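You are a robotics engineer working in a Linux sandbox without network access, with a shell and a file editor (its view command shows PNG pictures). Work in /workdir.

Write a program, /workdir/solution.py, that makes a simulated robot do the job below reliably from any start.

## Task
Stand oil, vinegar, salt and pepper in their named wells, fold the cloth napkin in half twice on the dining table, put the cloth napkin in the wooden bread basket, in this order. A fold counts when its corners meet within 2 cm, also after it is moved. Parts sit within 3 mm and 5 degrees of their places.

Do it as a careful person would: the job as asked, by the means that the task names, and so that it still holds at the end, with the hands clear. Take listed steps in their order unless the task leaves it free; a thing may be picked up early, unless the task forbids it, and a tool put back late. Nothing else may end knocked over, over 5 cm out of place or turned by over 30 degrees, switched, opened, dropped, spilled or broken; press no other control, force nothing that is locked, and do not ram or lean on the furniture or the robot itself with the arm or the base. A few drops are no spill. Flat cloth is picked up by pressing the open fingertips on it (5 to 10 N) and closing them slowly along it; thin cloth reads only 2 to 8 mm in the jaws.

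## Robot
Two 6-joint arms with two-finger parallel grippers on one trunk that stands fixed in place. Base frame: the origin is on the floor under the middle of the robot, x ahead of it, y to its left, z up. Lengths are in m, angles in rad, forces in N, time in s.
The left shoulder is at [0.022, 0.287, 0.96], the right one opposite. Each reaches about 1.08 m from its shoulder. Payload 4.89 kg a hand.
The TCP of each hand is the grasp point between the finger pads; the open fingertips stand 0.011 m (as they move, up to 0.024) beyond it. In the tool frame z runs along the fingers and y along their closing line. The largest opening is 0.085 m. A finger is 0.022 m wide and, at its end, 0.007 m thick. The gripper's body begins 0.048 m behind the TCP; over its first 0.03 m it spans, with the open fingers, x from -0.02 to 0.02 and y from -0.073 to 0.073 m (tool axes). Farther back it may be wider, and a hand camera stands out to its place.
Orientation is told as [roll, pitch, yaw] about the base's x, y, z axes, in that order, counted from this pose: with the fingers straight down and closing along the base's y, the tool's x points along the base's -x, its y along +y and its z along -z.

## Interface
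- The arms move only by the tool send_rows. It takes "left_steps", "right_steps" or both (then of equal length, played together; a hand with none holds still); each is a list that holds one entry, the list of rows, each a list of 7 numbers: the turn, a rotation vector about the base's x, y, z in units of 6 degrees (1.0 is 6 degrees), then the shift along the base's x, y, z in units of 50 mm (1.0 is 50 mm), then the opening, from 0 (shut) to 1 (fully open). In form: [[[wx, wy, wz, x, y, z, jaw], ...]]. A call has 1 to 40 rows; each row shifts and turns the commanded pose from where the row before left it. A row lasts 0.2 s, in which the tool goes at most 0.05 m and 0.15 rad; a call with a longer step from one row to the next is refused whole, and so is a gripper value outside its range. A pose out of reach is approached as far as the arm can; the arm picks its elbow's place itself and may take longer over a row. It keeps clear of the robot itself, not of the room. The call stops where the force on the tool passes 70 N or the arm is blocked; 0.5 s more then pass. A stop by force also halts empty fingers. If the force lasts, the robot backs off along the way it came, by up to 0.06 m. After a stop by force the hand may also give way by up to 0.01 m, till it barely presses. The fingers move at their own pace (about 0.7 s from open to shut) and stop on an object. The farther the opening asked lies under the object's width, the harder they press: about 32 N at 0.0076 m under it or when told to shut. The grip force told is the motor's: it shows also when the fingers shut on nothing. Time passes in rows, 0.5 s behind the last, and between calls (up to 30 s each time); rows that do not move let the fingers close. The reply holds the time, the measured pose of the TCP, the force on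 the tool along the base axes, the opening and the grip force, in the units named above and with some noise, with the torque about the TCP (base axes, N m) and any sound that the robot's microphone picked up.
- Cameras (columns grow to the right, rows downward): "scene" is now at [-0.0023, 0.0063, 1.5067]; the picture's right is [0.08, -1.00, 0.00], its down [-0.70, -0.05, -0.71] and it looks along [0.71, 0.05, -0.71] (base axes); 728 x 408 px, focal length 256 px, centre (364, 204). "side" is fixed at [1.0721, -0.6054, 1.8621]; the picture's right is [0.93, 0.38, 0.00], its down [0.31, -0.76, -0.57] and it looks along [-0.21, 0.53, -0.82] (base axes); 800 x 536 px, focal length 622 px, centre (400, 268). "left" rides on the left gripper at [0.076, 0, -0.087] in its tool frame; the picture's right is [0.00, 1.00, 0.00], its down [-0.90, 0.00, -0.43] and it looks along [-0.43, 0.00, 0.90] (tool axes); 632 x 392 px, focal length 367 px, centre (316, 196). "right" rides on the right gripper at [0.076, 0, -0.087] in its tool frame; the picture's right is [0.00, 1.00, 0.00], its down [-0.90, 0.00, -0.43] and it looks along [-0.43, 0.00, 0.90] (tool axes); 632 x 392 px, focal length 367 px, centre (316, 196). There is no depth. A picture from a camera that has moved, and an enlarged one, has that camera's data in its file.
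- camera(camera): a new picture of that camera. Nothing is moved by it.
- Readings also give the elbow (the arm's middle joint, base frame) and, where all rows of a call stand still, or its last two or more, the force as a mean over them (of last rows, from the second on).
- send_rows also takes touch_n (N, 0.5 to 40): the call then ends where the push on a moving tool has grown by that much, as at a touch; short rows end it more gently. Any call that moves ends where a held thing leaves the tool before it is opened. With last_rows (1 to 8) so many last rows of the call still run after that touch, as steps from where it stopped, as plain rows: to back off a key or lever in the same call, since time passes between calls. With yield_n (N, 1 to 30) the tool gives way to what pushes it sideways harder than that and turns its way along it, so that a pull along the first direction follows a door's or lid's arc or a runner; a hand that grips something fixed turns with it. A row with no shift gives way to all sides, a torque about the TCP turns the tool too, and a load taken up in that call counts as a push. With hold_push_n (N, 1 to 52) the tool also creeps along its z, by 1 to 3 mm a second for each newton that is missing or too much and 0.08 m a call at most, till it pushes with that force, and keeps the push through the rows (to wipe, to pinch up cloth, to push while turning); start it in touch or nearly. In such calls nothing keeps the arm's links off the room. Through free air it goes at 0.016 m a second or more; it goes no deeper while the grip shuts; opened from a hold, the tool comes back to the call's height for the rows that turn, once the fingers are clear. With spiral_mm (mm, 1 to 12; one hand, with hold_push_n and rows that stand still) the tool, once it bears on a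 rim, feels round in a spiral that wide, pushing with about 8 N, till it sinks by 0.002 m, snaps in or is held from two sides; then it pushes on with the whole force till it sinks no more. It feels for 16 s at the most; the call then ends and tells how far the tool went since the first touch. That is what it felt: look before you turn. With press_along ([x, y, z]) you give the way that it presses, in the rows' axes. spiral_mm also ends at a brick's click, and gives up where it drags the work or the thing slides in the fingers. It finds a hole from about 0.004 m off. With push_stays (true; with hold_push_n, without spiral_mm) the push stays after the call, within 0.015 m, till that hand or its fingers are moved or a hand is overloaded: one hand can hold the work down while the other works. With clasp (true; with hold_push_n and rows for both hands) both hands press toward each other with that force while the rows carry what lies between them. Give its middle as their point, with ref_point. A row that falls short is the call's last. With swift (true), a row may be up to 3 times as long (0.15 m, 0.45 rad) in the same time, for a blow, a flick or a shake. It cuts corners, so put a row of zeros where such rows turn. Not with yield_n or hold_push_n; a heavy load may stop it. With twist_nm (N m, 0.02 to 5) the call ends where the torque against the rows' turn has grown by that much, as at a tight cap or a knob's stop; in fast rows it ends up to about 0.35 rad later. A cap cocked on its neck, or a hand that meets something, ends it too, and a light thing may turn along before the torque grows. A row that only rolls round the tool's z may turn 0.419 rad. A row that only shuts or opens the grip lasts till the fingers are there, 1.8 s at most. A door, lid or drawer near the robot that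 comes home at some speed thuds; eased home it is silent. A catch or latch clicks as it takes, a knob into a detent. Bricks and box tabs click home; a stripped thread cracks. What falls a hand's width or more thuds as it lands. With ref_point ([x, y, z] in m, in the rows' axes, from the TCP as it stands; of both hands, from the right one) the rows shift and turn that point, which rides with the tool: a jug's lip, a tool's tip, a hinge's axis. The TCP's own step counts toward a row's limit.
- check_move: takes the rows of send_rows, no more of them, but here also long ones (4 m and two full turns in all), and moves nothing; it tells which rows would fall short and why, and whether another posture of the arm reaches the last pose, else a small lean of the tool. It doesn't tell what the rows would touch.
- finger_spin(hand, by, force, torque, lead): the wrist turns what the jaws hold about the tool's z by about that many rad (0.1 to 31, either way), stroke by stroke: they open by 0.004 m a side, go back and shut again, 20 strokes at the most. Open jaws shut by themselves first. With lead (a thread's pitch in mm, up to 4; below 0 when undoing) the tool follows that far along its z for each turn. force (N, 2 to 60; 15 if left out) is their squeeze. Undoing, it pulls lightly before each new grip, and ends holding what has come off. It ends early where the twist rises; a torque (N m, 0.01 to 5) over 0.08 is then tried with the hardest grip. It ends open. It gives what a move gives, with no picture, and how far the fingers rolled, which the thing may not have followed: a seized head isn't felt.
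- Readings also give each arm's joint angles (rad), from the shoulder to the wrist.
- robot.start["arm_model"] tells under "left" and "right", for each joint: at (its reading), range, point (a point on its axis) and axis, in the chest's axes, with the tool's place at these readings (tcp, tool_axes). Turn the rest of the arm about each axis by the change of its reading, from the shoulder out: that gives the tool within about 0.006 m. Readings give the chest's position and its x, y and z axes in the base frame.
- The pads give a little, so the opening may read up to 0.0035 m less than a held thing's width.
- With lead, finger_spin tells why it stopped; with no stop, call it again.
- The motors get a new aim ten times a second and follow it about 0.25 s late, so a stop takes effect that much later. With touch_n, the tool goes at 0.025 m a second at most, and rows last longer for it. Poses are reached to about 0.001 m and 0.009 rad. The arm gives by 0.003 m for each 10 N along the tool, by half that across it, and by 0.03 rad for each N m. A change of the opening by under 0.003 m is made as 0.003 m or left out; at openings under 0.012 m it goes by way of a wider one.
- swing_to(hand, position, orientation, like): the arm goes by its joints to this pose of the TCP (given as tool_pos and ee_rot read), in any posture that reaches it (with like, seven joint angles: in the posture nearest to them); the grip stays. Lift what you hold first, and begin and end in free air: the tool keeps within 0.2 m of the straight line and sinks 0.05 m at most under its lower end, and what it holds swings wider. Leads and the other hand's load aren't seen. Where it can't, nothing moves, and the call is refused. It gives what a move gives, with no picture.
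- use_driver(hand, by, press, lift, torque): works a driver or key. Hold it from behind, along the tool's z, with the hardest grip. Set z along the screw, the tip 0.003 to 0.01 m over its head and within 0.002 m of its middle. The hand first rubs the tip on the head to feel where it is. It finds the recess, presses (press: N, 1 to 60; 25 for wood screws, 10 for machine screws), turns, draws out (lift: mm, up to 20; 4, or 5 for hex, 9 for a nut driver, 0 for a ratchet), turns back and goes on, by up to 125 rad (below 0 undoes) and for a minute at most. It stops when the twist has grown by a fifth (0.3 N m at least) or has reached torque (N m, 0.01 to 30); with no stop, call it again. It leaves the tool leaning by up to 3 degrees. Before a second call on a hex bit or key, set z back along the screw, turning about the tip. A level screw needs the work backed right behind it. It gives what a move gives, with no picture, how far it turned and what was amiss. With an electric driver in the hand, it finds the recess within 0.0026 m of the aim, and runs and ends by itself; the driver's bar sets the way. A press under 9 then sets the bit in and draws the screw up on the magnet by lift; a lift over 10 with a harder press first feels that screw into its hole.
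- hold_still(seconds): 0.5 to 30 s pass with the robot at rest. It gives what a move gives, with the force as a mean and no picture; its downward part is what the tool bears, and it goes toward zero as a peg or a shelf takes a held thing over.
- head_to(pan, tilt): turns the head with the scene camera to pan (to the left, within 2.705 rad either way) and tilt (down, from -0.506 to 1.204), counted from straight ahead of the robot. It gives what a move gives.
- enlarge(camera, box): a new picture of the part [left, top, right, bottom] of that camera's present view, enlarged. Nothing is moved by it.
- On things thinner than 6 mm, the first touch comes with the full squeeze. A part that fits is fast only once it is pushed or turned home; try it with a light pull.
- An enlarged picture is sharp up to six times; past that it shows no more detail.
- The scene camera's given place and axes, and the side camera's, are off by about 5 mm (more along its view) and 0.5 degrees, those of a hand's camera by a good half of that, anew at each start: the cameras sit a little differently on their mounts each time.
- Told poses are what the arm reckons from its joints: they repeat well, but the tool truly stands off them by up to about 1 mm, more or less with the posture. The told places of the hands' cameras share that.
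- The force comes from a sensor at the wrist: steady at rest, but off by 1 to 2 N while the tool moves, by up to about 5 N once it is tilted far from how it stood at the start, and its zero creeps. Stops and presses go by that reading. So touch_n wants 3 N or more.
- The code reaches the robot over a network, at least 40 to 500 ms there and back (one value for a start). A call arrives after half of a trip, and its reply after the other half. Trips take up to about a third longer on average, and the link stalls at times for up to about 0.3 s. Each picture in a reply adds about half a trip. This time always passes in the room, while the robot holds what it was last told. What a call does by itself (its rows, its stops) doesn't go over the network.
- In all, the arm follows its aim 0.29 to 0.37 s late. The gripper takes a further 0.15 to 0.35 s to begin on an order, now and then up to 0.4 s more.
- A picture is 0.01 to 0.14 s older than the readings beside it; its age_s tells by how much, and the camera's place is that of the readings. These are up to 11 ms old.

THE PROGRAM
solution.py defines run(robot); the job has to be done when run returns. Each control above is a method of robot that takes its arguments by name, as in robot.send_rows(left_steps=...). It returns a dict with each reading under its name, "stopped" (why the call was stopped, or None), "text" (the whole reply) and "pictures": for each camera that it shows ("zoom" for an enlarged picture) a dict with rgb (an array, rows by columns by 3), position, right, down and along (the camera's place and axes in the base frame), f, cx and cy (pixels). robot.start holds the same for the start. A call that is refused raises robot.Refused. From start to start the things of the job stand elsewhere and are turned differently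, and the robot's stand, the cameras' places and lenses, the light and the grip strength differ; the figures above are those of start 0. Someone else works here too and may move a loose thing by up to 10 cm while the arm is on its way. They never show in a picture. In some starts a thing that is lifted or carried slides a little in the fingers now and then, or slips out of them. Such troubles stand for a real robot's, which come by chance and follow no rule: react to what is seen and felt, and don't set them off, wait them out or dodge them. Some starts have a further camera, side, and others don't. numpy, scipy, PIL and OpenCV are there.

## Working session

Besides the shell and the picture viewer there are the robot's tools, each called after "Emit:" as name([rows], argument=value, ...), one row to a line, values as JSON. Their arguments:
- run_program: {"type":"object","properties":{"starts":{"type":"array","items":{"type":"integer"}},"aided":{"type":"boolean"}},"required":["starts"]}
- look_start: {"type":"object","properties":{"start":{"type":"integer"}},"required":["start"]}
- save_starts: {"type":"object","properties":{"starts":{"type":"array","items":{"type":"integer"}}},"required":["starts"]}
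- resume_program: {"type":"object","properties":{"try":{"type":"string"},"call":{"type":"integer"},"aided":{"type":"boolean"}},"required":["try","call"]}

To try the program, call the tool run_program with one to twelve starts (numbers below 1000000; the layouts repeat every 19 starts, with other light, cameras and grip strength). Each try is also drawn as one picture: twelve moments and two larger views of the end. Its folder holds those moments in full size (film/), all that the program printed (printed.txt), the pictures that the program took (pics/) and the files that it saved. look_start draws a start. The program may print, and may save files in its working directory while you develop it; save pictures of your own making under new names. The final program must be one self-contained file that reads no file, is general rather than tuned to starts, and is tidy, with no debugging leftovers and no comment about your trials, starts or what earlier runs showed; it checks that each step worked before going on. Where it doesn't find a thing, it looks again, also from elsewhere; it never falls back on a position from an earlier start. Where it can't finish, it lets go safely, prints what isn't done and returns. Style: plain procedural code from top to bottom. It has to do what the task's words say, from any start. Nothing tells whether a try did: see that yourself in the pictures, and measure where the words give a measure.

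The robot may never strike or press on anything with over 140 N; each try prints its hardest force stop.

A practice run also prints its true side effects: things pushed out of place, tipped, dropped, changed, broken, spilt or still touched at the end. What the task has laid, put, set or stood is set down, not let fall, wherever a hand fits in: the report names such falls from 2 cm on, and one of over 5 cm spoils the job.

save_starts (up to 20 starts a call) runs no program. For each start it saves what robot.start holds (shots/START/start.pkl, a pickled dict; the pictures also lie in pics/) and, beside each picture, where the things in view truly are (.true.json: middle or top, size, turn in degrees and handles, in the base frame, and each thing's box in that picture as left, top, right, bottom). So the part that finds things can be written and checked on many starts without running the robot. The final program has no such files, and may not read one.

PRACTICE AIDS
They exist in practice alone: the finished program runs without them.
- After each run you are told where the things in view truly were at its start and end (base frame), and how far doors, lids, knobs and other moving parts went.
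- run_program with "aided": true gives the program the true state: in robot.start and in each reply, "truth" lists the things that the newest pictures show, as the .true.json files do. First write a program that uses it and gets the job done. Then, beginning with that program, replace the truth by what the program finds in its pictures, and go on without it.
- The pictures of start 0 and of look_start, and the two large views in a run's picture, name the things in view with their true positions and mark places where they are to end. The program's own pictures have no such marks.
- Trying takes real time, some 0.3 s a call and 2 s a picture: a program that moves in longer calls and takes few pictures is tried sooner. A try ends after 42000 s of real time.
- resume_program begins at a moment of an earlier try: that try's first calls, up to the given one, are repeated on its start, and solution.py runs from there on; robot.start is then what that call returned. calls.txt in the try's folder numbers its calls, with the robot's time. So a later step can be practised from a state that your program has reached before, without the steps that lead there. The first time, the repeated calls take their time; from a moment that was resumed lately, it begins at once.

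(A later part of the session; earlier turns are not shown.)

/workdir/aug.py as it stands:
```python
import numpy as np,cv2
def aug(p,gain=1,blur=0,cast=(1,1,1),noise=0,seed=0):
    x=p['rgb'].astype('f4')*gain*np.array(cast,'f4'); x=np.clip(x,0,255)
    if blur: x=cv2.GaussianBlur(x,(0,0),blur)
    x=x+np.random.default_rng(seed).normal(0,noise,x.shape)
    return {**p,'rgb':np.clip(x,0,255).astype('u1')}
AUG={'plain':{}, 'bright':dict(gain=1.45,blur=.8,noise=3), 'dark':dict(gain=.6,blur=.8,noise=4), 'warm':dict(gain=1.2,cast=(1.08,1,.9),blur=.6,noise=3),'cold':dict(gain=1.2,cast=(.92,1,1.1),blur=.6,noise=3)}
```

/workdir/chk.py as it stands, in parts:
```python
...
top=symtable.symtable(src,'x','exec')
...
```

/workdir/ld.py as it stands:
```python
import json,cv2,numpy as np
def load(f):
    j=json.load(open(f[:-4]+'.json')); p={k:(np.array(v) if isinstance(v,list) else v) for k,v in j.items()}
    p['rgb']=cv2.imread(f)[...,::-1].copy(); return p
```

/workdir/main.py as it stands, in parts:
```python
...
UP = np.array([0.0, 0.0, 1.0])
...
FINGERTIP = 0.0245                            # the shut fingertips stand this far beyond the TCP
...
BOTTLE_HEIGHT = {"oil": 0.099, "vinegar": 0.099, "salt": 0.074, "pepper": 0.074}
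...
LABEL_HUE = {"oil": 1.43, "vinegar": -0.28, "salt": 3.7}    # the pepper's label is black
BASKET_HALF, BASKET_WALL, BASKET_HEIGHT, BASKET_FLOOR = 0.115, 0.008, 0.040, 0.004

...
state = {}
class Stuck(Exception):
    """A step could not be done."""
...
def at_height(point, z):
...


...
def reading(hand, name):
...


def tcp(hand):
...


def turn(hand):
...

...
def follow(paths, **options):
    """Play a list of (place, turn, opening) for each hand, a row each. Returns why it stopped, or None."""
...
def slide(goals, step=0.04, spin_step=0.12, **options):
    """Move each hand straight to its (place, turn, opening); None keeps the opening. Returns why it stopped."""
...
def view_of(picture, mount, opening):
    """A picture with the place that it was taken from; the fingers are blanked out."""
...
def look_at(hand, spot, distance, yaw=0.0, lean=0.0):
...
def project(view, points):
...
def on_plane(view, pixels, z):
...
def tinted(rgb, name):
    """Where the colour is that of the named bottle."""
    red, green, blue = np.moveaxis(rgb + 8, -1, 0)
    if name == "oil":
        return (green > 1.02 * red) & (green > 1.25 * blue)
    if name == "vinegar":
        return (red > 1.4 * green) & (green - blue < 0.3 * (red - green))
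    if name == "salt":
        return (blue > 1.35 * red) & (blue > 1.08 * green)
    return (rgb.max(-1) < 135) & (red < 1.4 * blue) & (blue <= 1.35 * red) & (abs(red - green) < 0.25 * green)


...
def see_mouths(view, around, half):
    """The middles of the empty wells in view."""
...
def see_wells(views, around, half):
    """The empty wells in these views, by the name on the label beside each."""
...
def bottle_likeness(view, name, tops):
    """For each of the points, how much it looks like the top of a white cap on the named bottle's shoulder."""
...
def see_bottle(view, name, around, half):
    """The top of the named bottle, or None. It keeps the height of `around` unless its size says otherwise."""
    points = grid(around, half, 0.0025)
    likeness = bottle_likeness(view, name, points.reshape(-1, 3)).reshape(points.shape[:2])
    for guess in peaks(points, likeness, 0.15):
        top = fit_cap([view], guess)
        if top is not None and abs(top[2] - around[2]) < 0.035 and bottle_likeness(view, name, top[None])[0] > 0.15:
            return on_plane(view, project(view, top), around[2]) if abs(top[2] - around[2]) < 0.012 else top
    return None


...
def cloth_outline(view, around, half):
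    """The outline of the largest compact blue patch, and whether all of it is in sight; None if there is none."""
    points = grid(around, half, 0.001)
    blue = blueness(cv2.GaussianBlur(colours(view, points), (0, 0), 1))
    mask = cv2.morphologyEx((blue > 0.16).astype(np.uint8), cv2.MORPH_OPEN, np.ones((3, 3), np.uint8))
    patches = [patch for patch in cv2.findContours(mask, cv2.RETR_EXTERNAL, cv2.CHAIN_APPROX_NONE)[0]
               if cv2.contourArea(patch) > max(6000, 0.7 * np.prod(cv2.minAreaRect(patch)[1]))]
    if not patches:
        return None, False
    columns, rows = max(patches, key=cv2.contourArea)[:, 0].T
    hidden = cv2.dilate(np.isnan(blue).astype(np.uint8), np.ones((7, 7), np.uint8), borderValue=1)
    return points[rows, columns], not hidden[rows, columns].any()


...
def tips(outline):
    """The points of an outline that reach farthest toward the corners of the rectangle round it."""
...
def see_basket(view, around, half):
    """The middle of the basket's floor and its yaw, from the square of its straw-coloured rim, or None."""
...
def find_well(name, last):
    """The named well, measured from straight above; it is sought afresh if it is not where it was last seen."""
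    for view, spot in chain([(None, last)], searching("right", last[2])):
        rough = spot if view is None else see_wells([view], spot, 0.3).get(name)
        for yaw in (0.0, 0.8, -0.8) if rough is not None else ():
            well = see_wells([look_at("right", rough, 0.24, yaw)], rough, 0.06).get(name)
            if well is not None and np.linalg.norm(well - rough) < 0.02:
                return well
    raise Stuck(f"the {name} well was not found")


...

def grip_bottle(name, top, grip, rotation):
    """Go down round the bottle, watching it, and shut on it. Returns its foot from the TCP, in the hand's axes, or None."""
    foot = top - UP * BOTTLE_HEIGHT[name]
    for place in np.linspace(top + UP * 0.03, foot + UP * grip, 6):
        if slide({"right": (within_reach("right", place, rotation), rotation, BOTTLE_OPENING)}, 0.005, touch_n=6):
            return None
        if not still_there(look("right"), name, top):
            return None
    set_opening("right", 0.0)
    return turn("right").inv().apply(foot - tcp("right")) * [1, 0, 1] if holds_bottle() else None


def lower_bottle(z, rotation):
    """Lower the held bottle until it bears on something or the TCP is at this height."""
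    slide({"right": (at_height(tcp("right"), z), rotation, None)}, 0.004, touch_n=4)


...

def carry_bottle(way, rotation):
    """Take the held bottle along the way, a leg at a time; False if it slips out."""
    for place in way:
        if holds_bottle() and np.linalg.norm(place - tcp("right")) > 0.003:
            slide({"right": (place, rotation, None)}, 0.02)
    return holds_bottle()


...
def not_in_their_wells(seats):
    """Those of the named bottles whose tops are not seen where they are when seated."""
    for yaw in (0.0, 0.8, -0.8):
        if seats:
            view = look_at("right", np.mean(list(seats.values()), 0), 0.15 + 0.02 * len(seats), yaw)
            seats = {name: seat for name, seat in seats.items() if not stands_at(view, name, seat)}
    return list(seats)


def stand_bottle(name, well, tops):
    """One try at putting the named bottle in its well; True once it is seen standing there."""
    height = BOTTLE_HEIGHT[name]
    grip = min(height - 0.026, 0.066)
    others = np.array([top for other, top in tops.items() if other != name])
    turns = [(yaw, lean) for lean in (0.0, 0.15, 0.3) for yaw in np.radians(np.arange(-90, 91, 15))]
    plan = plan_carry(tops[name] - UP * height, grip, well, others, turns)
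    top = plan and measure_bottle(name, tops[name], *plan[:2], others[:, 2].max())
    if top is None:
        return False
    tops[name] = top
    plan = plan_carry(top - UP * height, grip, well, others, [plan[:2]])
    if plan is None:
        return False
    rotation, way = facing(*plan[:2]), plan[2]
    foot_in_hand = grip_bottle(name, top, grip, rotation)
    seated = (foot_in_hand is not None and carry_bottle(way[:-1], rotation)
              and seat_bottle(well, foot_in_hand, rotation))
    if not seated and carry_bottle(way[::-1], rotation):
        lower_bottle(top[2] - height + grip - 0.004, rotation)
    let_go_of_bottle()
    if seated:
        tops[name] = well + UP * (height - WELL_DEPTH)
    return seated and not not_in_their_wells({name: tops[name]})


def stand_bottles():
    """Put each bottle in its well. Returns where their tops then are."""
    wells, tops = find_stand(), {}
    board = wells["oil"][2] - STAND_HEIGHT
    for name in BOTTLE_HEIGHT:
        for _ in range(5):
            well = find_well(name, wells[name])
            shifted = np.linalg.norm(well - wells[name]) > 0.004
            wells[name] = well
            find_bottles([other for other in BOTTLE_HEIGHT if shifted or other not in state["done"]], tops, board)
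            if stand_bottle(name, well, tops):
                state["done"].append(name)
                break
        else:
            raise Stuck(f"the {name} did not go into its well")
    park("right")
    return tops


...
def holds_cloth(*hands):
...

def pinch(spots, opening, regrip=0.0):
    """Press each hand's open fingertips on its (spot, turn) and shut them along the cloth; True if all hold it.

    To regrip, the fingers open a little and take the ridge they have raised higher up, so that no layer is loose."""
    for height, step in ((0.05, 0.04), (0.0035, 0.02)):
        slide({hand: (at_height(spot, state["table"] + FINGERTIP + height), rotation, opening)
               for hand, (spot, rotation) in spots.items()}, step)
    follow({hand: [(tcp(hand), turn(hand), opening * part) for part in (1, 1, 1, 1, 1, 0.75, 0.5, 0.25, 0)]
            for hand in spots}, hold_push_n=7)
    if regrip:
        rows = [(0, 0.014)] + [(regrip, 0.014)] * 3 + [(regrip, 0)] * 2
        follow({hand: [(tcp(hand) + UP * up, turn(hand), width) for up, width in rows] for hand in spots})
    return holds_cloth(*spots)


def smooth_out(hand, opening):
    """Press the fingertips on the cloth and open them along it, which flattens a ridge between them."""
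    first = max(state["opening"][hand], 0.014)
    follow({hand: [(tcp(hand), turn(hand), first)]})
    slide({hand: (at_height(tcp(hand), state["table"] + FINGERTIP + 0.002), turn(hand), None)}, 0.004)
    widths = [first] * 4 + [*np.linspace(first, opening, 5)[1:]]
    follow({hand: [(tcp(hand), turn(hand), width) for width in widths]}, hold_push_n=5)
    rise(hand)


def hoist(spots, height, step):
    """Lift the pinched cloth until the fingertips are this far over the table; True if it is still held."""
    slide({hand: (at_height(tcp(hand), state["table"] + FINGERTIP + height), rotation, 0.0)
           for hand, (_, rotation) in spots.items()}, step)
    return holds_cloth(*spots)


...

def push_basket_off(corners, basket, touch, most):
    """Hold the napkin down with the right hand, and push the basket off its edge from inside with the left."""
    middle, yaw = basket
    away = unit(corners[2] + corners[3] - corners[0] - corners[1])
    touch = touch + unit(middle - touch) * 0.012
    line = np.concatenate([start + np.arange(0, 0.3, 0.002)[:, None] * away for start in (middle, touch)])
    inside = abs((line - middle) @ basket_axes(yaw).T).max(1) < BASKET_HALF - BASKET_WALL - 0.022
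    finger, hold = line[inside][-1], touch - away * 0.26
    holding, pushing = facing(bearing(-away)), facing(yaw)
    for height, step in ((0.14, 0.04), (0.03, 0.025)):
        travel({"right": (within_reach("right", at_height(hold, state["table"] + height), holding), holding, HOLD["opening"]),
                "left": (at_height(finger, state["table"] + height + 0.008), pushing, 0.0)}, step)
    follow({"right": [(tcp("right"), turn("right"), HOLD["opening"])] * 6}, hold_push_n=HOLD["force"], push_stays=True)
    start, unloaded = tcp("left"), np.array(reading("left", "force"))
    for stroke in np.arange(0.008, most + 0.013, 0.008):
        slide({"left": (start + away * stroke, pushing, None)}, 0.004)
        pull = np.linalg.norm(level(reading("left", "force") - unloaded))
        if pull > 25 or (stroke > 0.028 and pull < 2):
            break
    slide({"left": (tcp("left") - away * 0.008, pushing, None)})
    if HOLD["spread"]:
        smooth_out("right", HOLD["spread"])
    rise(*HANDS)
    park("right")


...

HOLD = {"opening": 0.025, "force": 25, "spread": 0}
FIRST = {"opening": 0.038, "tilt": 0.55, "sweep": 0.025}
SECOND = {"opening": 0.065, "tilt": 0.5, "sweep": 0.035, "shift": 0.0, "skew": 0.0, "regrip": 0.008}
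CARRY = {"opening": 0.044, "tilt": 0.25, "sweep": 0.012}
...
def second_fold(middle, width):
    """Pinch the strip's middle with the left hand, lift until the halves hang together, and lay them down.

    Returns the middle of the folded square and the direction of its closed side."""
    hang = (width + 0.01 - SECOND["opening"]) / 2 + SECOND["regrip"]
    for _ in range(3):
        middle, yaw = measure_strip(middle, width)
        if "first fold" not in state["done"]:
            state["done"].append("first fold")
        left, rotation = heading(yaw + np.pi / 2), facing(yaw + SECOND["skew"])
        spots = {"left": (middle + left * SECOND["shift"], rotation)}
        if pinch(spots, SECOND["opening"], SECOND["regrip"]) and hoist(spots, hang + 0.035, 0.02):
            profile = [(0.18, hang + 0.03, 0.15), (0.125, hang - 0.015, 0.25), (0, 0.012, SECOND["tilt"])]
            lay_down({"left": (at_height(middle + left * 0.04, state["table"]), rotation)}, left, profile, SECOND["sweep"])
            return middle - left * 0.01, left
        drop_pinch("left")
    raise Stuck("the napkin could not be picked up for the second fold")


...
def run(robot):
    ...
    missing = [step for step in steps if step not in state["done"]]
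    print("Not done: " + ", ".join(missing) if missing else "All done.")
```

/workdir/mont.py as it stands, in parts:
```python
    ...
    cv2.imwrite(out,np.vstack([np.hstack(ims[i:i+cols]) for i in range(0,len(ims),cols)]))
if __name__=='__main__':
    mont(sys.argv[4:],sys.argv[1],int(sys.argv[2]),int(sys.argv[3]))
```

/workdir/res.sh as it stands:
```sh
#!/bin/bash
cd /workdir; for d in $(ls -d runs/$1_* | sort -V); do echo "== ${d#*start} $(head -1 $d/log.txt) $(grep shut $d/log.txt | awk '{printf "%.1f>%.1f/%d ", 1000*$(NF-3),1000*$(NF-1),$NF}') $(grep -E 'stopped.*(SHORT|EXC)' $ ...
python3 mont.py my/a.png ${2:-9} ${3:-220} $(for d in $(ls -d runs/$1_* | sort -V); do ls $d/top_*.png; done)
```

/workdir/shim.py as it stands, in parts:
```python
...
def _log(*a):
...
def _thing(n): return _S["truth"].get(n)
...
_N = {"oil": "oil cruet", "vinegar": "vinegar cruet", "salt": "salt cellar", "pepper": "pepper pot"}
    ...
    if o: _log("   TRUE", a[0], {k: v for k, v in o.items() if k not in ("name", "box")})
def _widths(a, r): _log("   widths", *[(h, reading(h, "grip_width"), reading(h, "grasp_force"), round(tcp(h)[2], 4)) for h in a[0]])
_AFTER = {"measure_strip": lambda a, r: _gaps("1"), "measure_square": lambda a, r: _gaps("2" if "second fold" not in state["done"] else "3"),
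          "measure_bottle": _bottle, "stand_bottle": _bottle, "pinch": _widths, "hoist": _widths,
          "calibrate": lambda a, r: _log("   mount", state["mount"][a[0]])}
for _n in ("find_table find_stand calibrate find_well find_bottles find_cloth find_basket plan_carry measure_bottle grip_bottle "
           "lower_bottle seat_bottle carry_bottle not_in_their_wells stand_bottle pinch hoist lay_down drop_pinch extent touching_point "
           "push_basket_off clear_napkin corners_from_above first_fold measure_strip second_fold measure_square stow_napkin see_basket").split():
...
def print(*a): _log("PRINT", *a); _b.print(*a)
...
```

```bash
cd /workdir && python3 - <<'EOF'
s=open('main.py').read()
old=s[s.index('            well = see_wells([look_at("right", rough, 0.24, yaw)]'):s.index('    raise Stuck(f"the {name} well was not found")')]
new='''            above = look_at("right", rough, 0.24, yaw)
            unmoved = [mouth for mouth in see_mouths(above, last, 0.04) if np.linalg.norm(mouth - last) < 0.003]
            well = unmoved[0] if unmoved else see_wells([above], rough, 0.06).get(name)
            if well is not None and np.linalg.norm(well - rough) < 0.02:
                return well
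'''
s=s.replace(old,new)
open('main.py','w').write(s)
EOF
cat > t_b.py <<'EOF'
import glob,collections
from main import *
from ld import load
from aug import *
state.update(table=.75)
T=dict(zip(BOTTLE_HEIGHT,np.array([(.925,-.285,.865),(.85,-.195,.865),(.925,-.195,.840),(.85,-.285,.840)])))
W=dict(zip(BOTTLE_HEIGHT,np.array([[.7625,-.204,.873],[.7625,-.276,.873],[.6925,-.204,.848],[.6925,-.276,.848]])))
C=collections.defaultdict(list)
for d in ['runs/012_start1','runs/012_start2','runs/012_start44']:
    for f in sorted(glob.glob(d+'/pics/*right.png'))[6:]:
        p=load(f); V={k:view_of(aug(p,**a),np.zeros(6),.085) for k,a in AUG.items()}
        for n in BOTTLE_HEIGHT:
            for t in (T[n],W[n]):
                px=project(V['plain'],t)
                if not(150<px[0]<480 and 30<px[1]<330): continue
                r=see_bottle(V['plain'],n,t,.02)
                if r is None: continue
                for k in V:
                    q=see_bottle(V[k],n,t,.02)
                    C[k,n].append((np.nan if q is None else np.linalg.norm(q-r)*1000,bottle_likeness(V[k],n,r[None])[0]))
for (k,n),a in sorted(C.items()):
    a=np.array(a); print(k,n,len(a),'miss',np.isnan(a[:,0]).sum(),'dev',np.nanpercentile(a[:,0],[50,90,100]).round(1),'like',np.percentile(a[:,1],[0,10,50]).round(2))
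EOF
time python3 t_b.py 2>&1 | tail -22
```

```text
bright oil 32 miss 0 dev [ 0.1  0.4 18.1] like [0.67 0.81 0.94]
bright pepper 29 miss 0 dev [ 0.1  0.4 19.1] like [0.49 0.69 0.87]
bright salt 30 miss 1 dev [ 0.1  0.5 28.7] like [0.4  0.64 0.8 ]
bright vinegar 33 miss 0 dev [ 0.1  0.5 19.5] like [0.7  0.76 0.94]
cold oil 32 miss 0 dev [ 0.1  0.3 17.5] like [0.7  0.86 0.99]
cold pepper 29 miss 0 dev [ 0.1  0.3 16.7] like [0.69 0.87 1.06]
cold salt 30 miss 1 dev [0.1 0.3 0.4] like [0.77 0.86 0.97]
cold vinegar 33 miss 0 dev [0.1 0.2 0.5] like [0.74 0.8  1.05]
dark oil 32 miss 0 dev [0.  0.2 0.6] like [0.47 0.51 0.6 ]
dark pepper 29 miss 0 dev [0.  0.1 0.1] like [0.38 0.48 0.65]
dark salt 30 miss 0 dev [0.  0.2 0.4] like [0.42 0.44 0.56]
dark vinegar 33 miss 0 dev [0.  0.1 0.3] like [0.43 0.47 0.59]
plain oil 32 miss 0 dev [0. 0. 0.] like [0.83 0.95 1.02]
plain pepper 29 miss 0 dev [0. 0. 0.] like [0.73 0.85 1.11]
plain salt 30 miss 0 dev [0. 0. 0.] like [0.72 0.82 0.94]
plain vinegar 33 miss 0 dev [0. 0. 0.] like [0.72 0.85 1.06]
warm oil 32 miss 0 dev [0.  0.1 0.2] like [0.67 0.84 1.02]
warm pepper 29 miss 7 dev [0.  0.1 0.1] like [0.   0.08 0.7 ]
warm salt 30 miss 0 dev [0.1 0.1 0.3] like [0.24 0.49 0.74]
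warm vinegar 33 miss 0 dev [0.  0.1 0.3] like [0.8  0.84 1.06]
real	0m12.470s
user	0m12.139s
sys	0m0.292s
```

```bash
cd /workdir && python3 - <<'EOF'
s=open('main.py').read()
s=s.replace('''    return (rgb.max(-1) < 135) & (red < 1.4 * blue) & (blue <= 1.35 * red) & (abs(red - green) < 0.25 * green)''','''    return (rgb.max(-1) < 150) & (red < 1.7 * blue) & (blue <= 1.35 * red) & (-0.2 < red / green - 1) & (red < 1.33 * green)''')
s=s.replace('''(-0.2 < red / green - 1) & (red < 1.33 * green)''','''(abs(red / green - 1.07) < 0.26)''')
s=s.replace('''    """The top of the named bottle, or None. It keeps the height of `around` unless its size says otherwise."""''','''    """The top of the named bottle, taken to be at the height of `around`, or None."""''')
s=s.replace('''            return on_plane(view, project(view, top), around[2]) if abs(top[2] - around[2]) < 0.012 else top''','''            return on_plane(view, project(view, top), around[2])''')
s=s.replace('''0.15 + 0.02 * len(seats), yaw)''','''0.15 + 0.02 * len(seats), yaw, 0.2)''')
s=s.replace('''        for _ in range(5):
            well = find_well''','''        for _ in range(8):
            well = find_well''')
# hold-down: shut fingers
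s=s.replace('HOLD = {"opening": 0.025, "force": 25, "spread": 0}\n','').replace('HOLD["opening"]','0.0').replace('HOLD["force"]','16')
s=s.replace('''    if HOLD["spread"]:
        smooth_out("right", HOLD["spread"])
''','')
s=s.replace(s[s.index('def smooth_out('):s.index('def hoist(')],'')
old=s[s.index('def pinch('):s.index('def hoist(')]
new='''def pinch(spots, opening):
    """Press each hand's open fingertips on its (spot, turn) and shut them along the cloth; True if all hold it."""
    for height, step in ((0.05, 0.04), (0.0035, 0.02)):
        slide({hand: (at_height(spot, state["table"] + FINGERTIP + height), rotation, opening)
               for hand, (spot, rotation) in spots.items()}, step)
    follow({hand: [(tcp(hand), turn(hand), opening * part) for part in (1, 1, 1, 1, 1, 0.75, 0.5, 0.25, 0)]
            for hand in spots}, hold_push_n=7)
    return holds_cloth(*spots)


def regrip(hand, higher):
    """Open a little and take the raised ridge again, higher up; True if its layers are then pressed tight."""
    rows = [(0, 0.014)] + [(higher, 0.014)] * 3 + [(higher, 0)] * 2
    follow({hand: [(tcp(hand) + UP * up, turn(hand), width) for up, width in rows]})
    return reading(hand, "grip_width") < 0.0032


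'''
s=s.replace(old,new)
s=s.replace('''        if pinch(spots, SECOND["opening"], SECOND["regrip"]) and hoist(spots, hang + 0.035, 0.02):
''','''        if pinch(spots, SECOND["opening"]):
            any(regrip("left", higher) for higher in (SECOND["regrip"], 0.003, 0.0, 0.0))
        if holds_cloth("left") and hoist(spots, hang + 0.035, 0.02):
''')
open('main.py','w').write(s)
s=open('shim.py').read()
s=s.replace('"calibrate": lambda','"regrip": lambda a, r: _widths([[a[0]]], r), "calibrate": lambda').replace('pinch hoist','pinch regrip hoist')
s=s.replace('round(tcp(h)[2], 4)','float(round(tcp(h)[2], 4))')
open('shim.py','w').write(s)
EOF
python3 chk.py main.py; python3 t_b.py 2>&1 | grep -e bright -e warm
cat > t_c.py <<'EOF'
import glob,collections,re
from main import *
from ld import load
from aug import *
state.update(table=.75)
C=collections.defaultdict(list)
for d in sorted(glob.glob('runs/012_*')):
    for f in sorted(glob.glob(d+'/pics/*left.png'))[1:]:
        p=load(f); V={k:view_of(aug(p,**a),np.zeros(6),.085) for k,a in AUG.items()}
        o,whole=cloth_outline(V['plain'],np.array([.8,.15,.752]),.45)
        if whole:
            for k in V:
                q,w=cloth_outline(V[k],np.array([.8,.15,.752]),.45)
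                C['cloth',k].append(np.nan if not w else 1000*abs(tips(q)-tips(o)).max())
        px=project(V['plain'],np.array([.8,.37,.79]))
        if abs(px[0]-316)<60 and 60<px[1]<220 and p['position'][2]>1.15:
            b=see_basket(V['plain'],np.array([.8,.37,.79]),.06)
            for k in V:
                q=see_basket(V[k],np.array([.8,.37,.79]),.06)
                C['basket',k].append(np.nan if q is None or b is None else 1000*abs(q[0]-b[0]).max())
for k,a in sorted(C.items()):
    a=np.array(a); print(k,len(a),'miss',np.isnan(a).sum(),'dev',np.nanpercentile(a,[50,90,100]).round(1))
EOF
time python3 t_c.py 2>&1 | tail
```

```text
unused: []
long lines: [647, 951, 981, 982, 1006]
bright oil 32 miss 0 dev [0.1 0.4 1. ] like [0.67 0.81 0.94]
bright pepper 29 miss 0 dev [0.1 0.3 0.7] like [0.65 0.79 0.96]
bright salt 30 miss 1 dev [0.1 0.5 0.9] like [0.4  0.64 0.8 ]
bright vinegar 33 miss 0 dev [0.1 0.4 0.6] like [0.7  0.76 0.94]
warm oil 32 miss 0 dev [0.  0.1 0.2] like [0.67 0.84 1.02]
warm pepper 29 miss 0 dev [0.  0.1 0.1] like [0.75 0.86 1.12]
warm salt 30 miss 0 dev [0.1 0.1 0.3] like [0.24 0.49 0.74]
warm vinegar 33 miss 0 dev [0.  0.1 0.3] like [0.8  0.84 1.06]
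('basket', 'bright') 16 miss 0 dev [0.9 1.2 2. ]
('basket', 'cold') 16 miss 0 dev [0.9 1.  2. ]
('basket', 'dark') 16 miss 1 dev [1.  1.7 2.2]
('basket', 'plain') 16 miss 0 dev [0. 0. 0.]
('basket', 'warm') 16 miss 0 dev [0.5 1.  2.1]
('cloth', 'bright') 31 miss 0 dev [1. 2. 3.]
('cloth', 'cold') 31 miss 0 dev [2. 2. 3.]
('cloth', 'dark') 31 miss 0 dev [2. 3. 4.]
('cloth', 'plain') 31 miss 0 dev [0. 0. 0.]
('cloth', 'warm') 31 miss 0 dev [ 3.  4. 33.]
real	0m31.112s
user	0m30.679s
sys	0m1.290s
```

```bash
cd /workdir && grep -h END runs/013_*/log.txt | awk '{printf "%s ", $3}'; sed -i 's/blue > 0.16/blue > CLOTH_BLUENESS/' main.py && python3 - <<'EOF'
s=open('main.py').read()
s=s.replace('BASKET_HALF, BASKET_WALL','CLOTH_BLUENESS = 0.13\nBASKET_HALF, BASKET_WALL',1)
open('main.py','w').write(s)
EOF
python3 t_c.py | grep cloth; cat > exp.py <<'EOF'

def _still(view, name, top, _f=still_there):
    r = _f(view, name, top); o = _thing(_N[name])
    if not r: _log("    MOVED", name, tcp("right"), top, o and (o["centre"], o["tilt"]))
    return r
still_there = _still
_AFTER["clear_napkin"] = lambda a, r: _log("CLEAR", _thing("cloth napkin"))
def _setup(n):
    SECOND.update(skew=(0.02, 0.04)[n % 2], shift=0.002)
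    if n % 4 < 2: FIRST.update(opening=0.034, sweep=0.035, tilt=0.6)
    _log("PAR", dict(FIRST=FIRST, SECOND=SECOND, CARRY=CARRY))
EOF
cat main.py shim.py exp.py > solution.py; python3 -c "import solution"; cat > rs.py <<'EOF'
"""rs.py RUN... : one line per start"""
import sys,glob,re,numpy as np
def parse(d):
    L=open(d+'/log.txt').read().split('\n'); r={'start':int(d.split('start')[1]),'gap':{},'w':[], 'par':None,'yaw':{}}
    for i,l in enumerate(L):
        if l.startswith('PAR'): r['par']=eval(l[4:])
        if l.startswith('GAP'):
            r['gap'][l.split()[1]]=(np.array(eval(l.split(' C ')[1])),float(re.search(r'top (\S+)',l)[1]))
        if l.startswith('   widths'): r['w'].append(L[i-1].split()[3][0]+'/'.join('%.1f'%(1000*float(x)) for x in re.findall(r"', (\S+),",l)))
        m=re.search(r'measure_strip .*\], (\S+)\)',l)
        if m: r['yaw']['1']=r['yaw']['2']=float(m[1])
        m=re.search(r'find_basket .*\], (\S+)\)',l)
        if m: r['yaw']['3']=float(m[1])
    r['tries']=sum(' stand_bottle ' in l for l in L); r['low']=sum('lower_bottle' in l for l in L); r['moved']=sum('MOVED' in l for l in L)
    r['slip']=sum('carry_bottle  -> False' in a and 'grip_bottle' in b+c and 'None' not in b+c for a,b,c in zip(L[2:],L[1:],L) if 'carry_bottle' not in b)
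    r['push']=sum('push_basket_off' in l for l in L)
    r['end']=' '.join(l[6:] for l in L if l.startswith('PRINT'))[:70]+(' EXC' if any(l.startswith('EXC') for l in L) else '')
    r['wall']=[l.split()[2] for l in L if l.startswith('END')]
    return r
def uv(r,k):
    c,top=r['gap'][k]; y=r['yaw'][k]; q=c[:,:2]@np.array([[np.cos(y),-np.sin(y)],[np.sin(y),np.cos(y)]])*1000
    return q,top
if __name__=='__main__':
  for run in sys.argv[1:]:
    for d in sorted(glob.glob(f'runs/{run}_*'),key=lambda d:int(d.split('start')[1])):
        r=parse(d); s=f"{r['start']:4d} t{r['tries']}l{r['low']}m{r['moved']}s{r['slip']}p{r['push']}"
        if '1' in r['gap']:
            q,top=uv(r,'1'); s+=' |1 %d,%d %d,%d ^%d'%(*(q[0]-q[1]).round(),*(q[3]-q[2]).round(),round(top*1000)-750)
        for k in '23':
            if k in r['gap']:
                q,top=uv(r,k); s+=' |%s '%k+' '.join('%d,%d'%tuple((q[i]-q[1]).round()) for i in (0,3,2))+' ^%d M%d'%(round(top*1000)-750,round(max(np.linalg.norm(a-b) for a in q for b in q)))
        print(s,'|',' '.join(r['w']),'|',r['end'].replace('All done.','OK'),*r['wall'])
EOF
python3 rs.py 012
```

```text
1076 1115 1678 1292 111 886 821 1428 1682 1687 1278 749 ('cloth', 'bright') 31 miss 0 dev [1. 2. 3.]
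('cloth', 'cold') 31 miss 0 dev [2. 3. 3.]
('cloth', 'dark') 31 miss 0 dev [1. 2. 2.]
('cloth', 'plain') 31 miss 0 dev [0. 0. 0.]
('cloth', 'warm') 31 miss 0 dev [2. 3. 3.]
   1 t4l4m0s0p0 |1 1,-5 -1,-5 ^17 |2 1,-9 -11,3 -6,5 ^23 M17 |3 -2,-14 -10,-2 -10,-10 ^32 M14 | p2.0/2.0 h2.0/2.0 p2.3 h2.3 p4.0 h3.6 | OK 1796
   2 t4l3m0s0p0 |  | Stopped: the pepper was not found standing. Not done: pepper, first fo 547
   3 t0l0m0s0p0 |1 2,-4 -2,-5 ^12 |2 2,-6 -6,5 -2,6 ^21 M13 |3 3,-7 -11,-1 -12,-8 ^29 M15 | p2.0/2.0 h2.0/2.0 p2.4 h2.4 p4.1 h3.6 | Not done: oil, vinegar, salt, pepper 1261
   6 t0l0m0s0p1 |  | Stopped: the napkin could not be picked up for the first fold. Not don 589
  16 t0l0m0s0p1 |1 1,-5 0,-4 ^13 |2 0,-10 -10,3 -4,11 ^26 M22 |3 4,-6 -7,2 -10,-5 ^28 M14 | p2.0/2.0 h2.0/2.0 p2.4 h2.4 p4.0 h4.0 | Not done: oil, vinegar, salt, pepper 1297
  44 t4l4m0s0p1 |1 3,-7 2,-5 ^10 | p2.0/2.0 h2.0/2.0 p5.3 h5.3 | Stopped: the napkin does not lie folded to a quarter. Not done: second 1558
```

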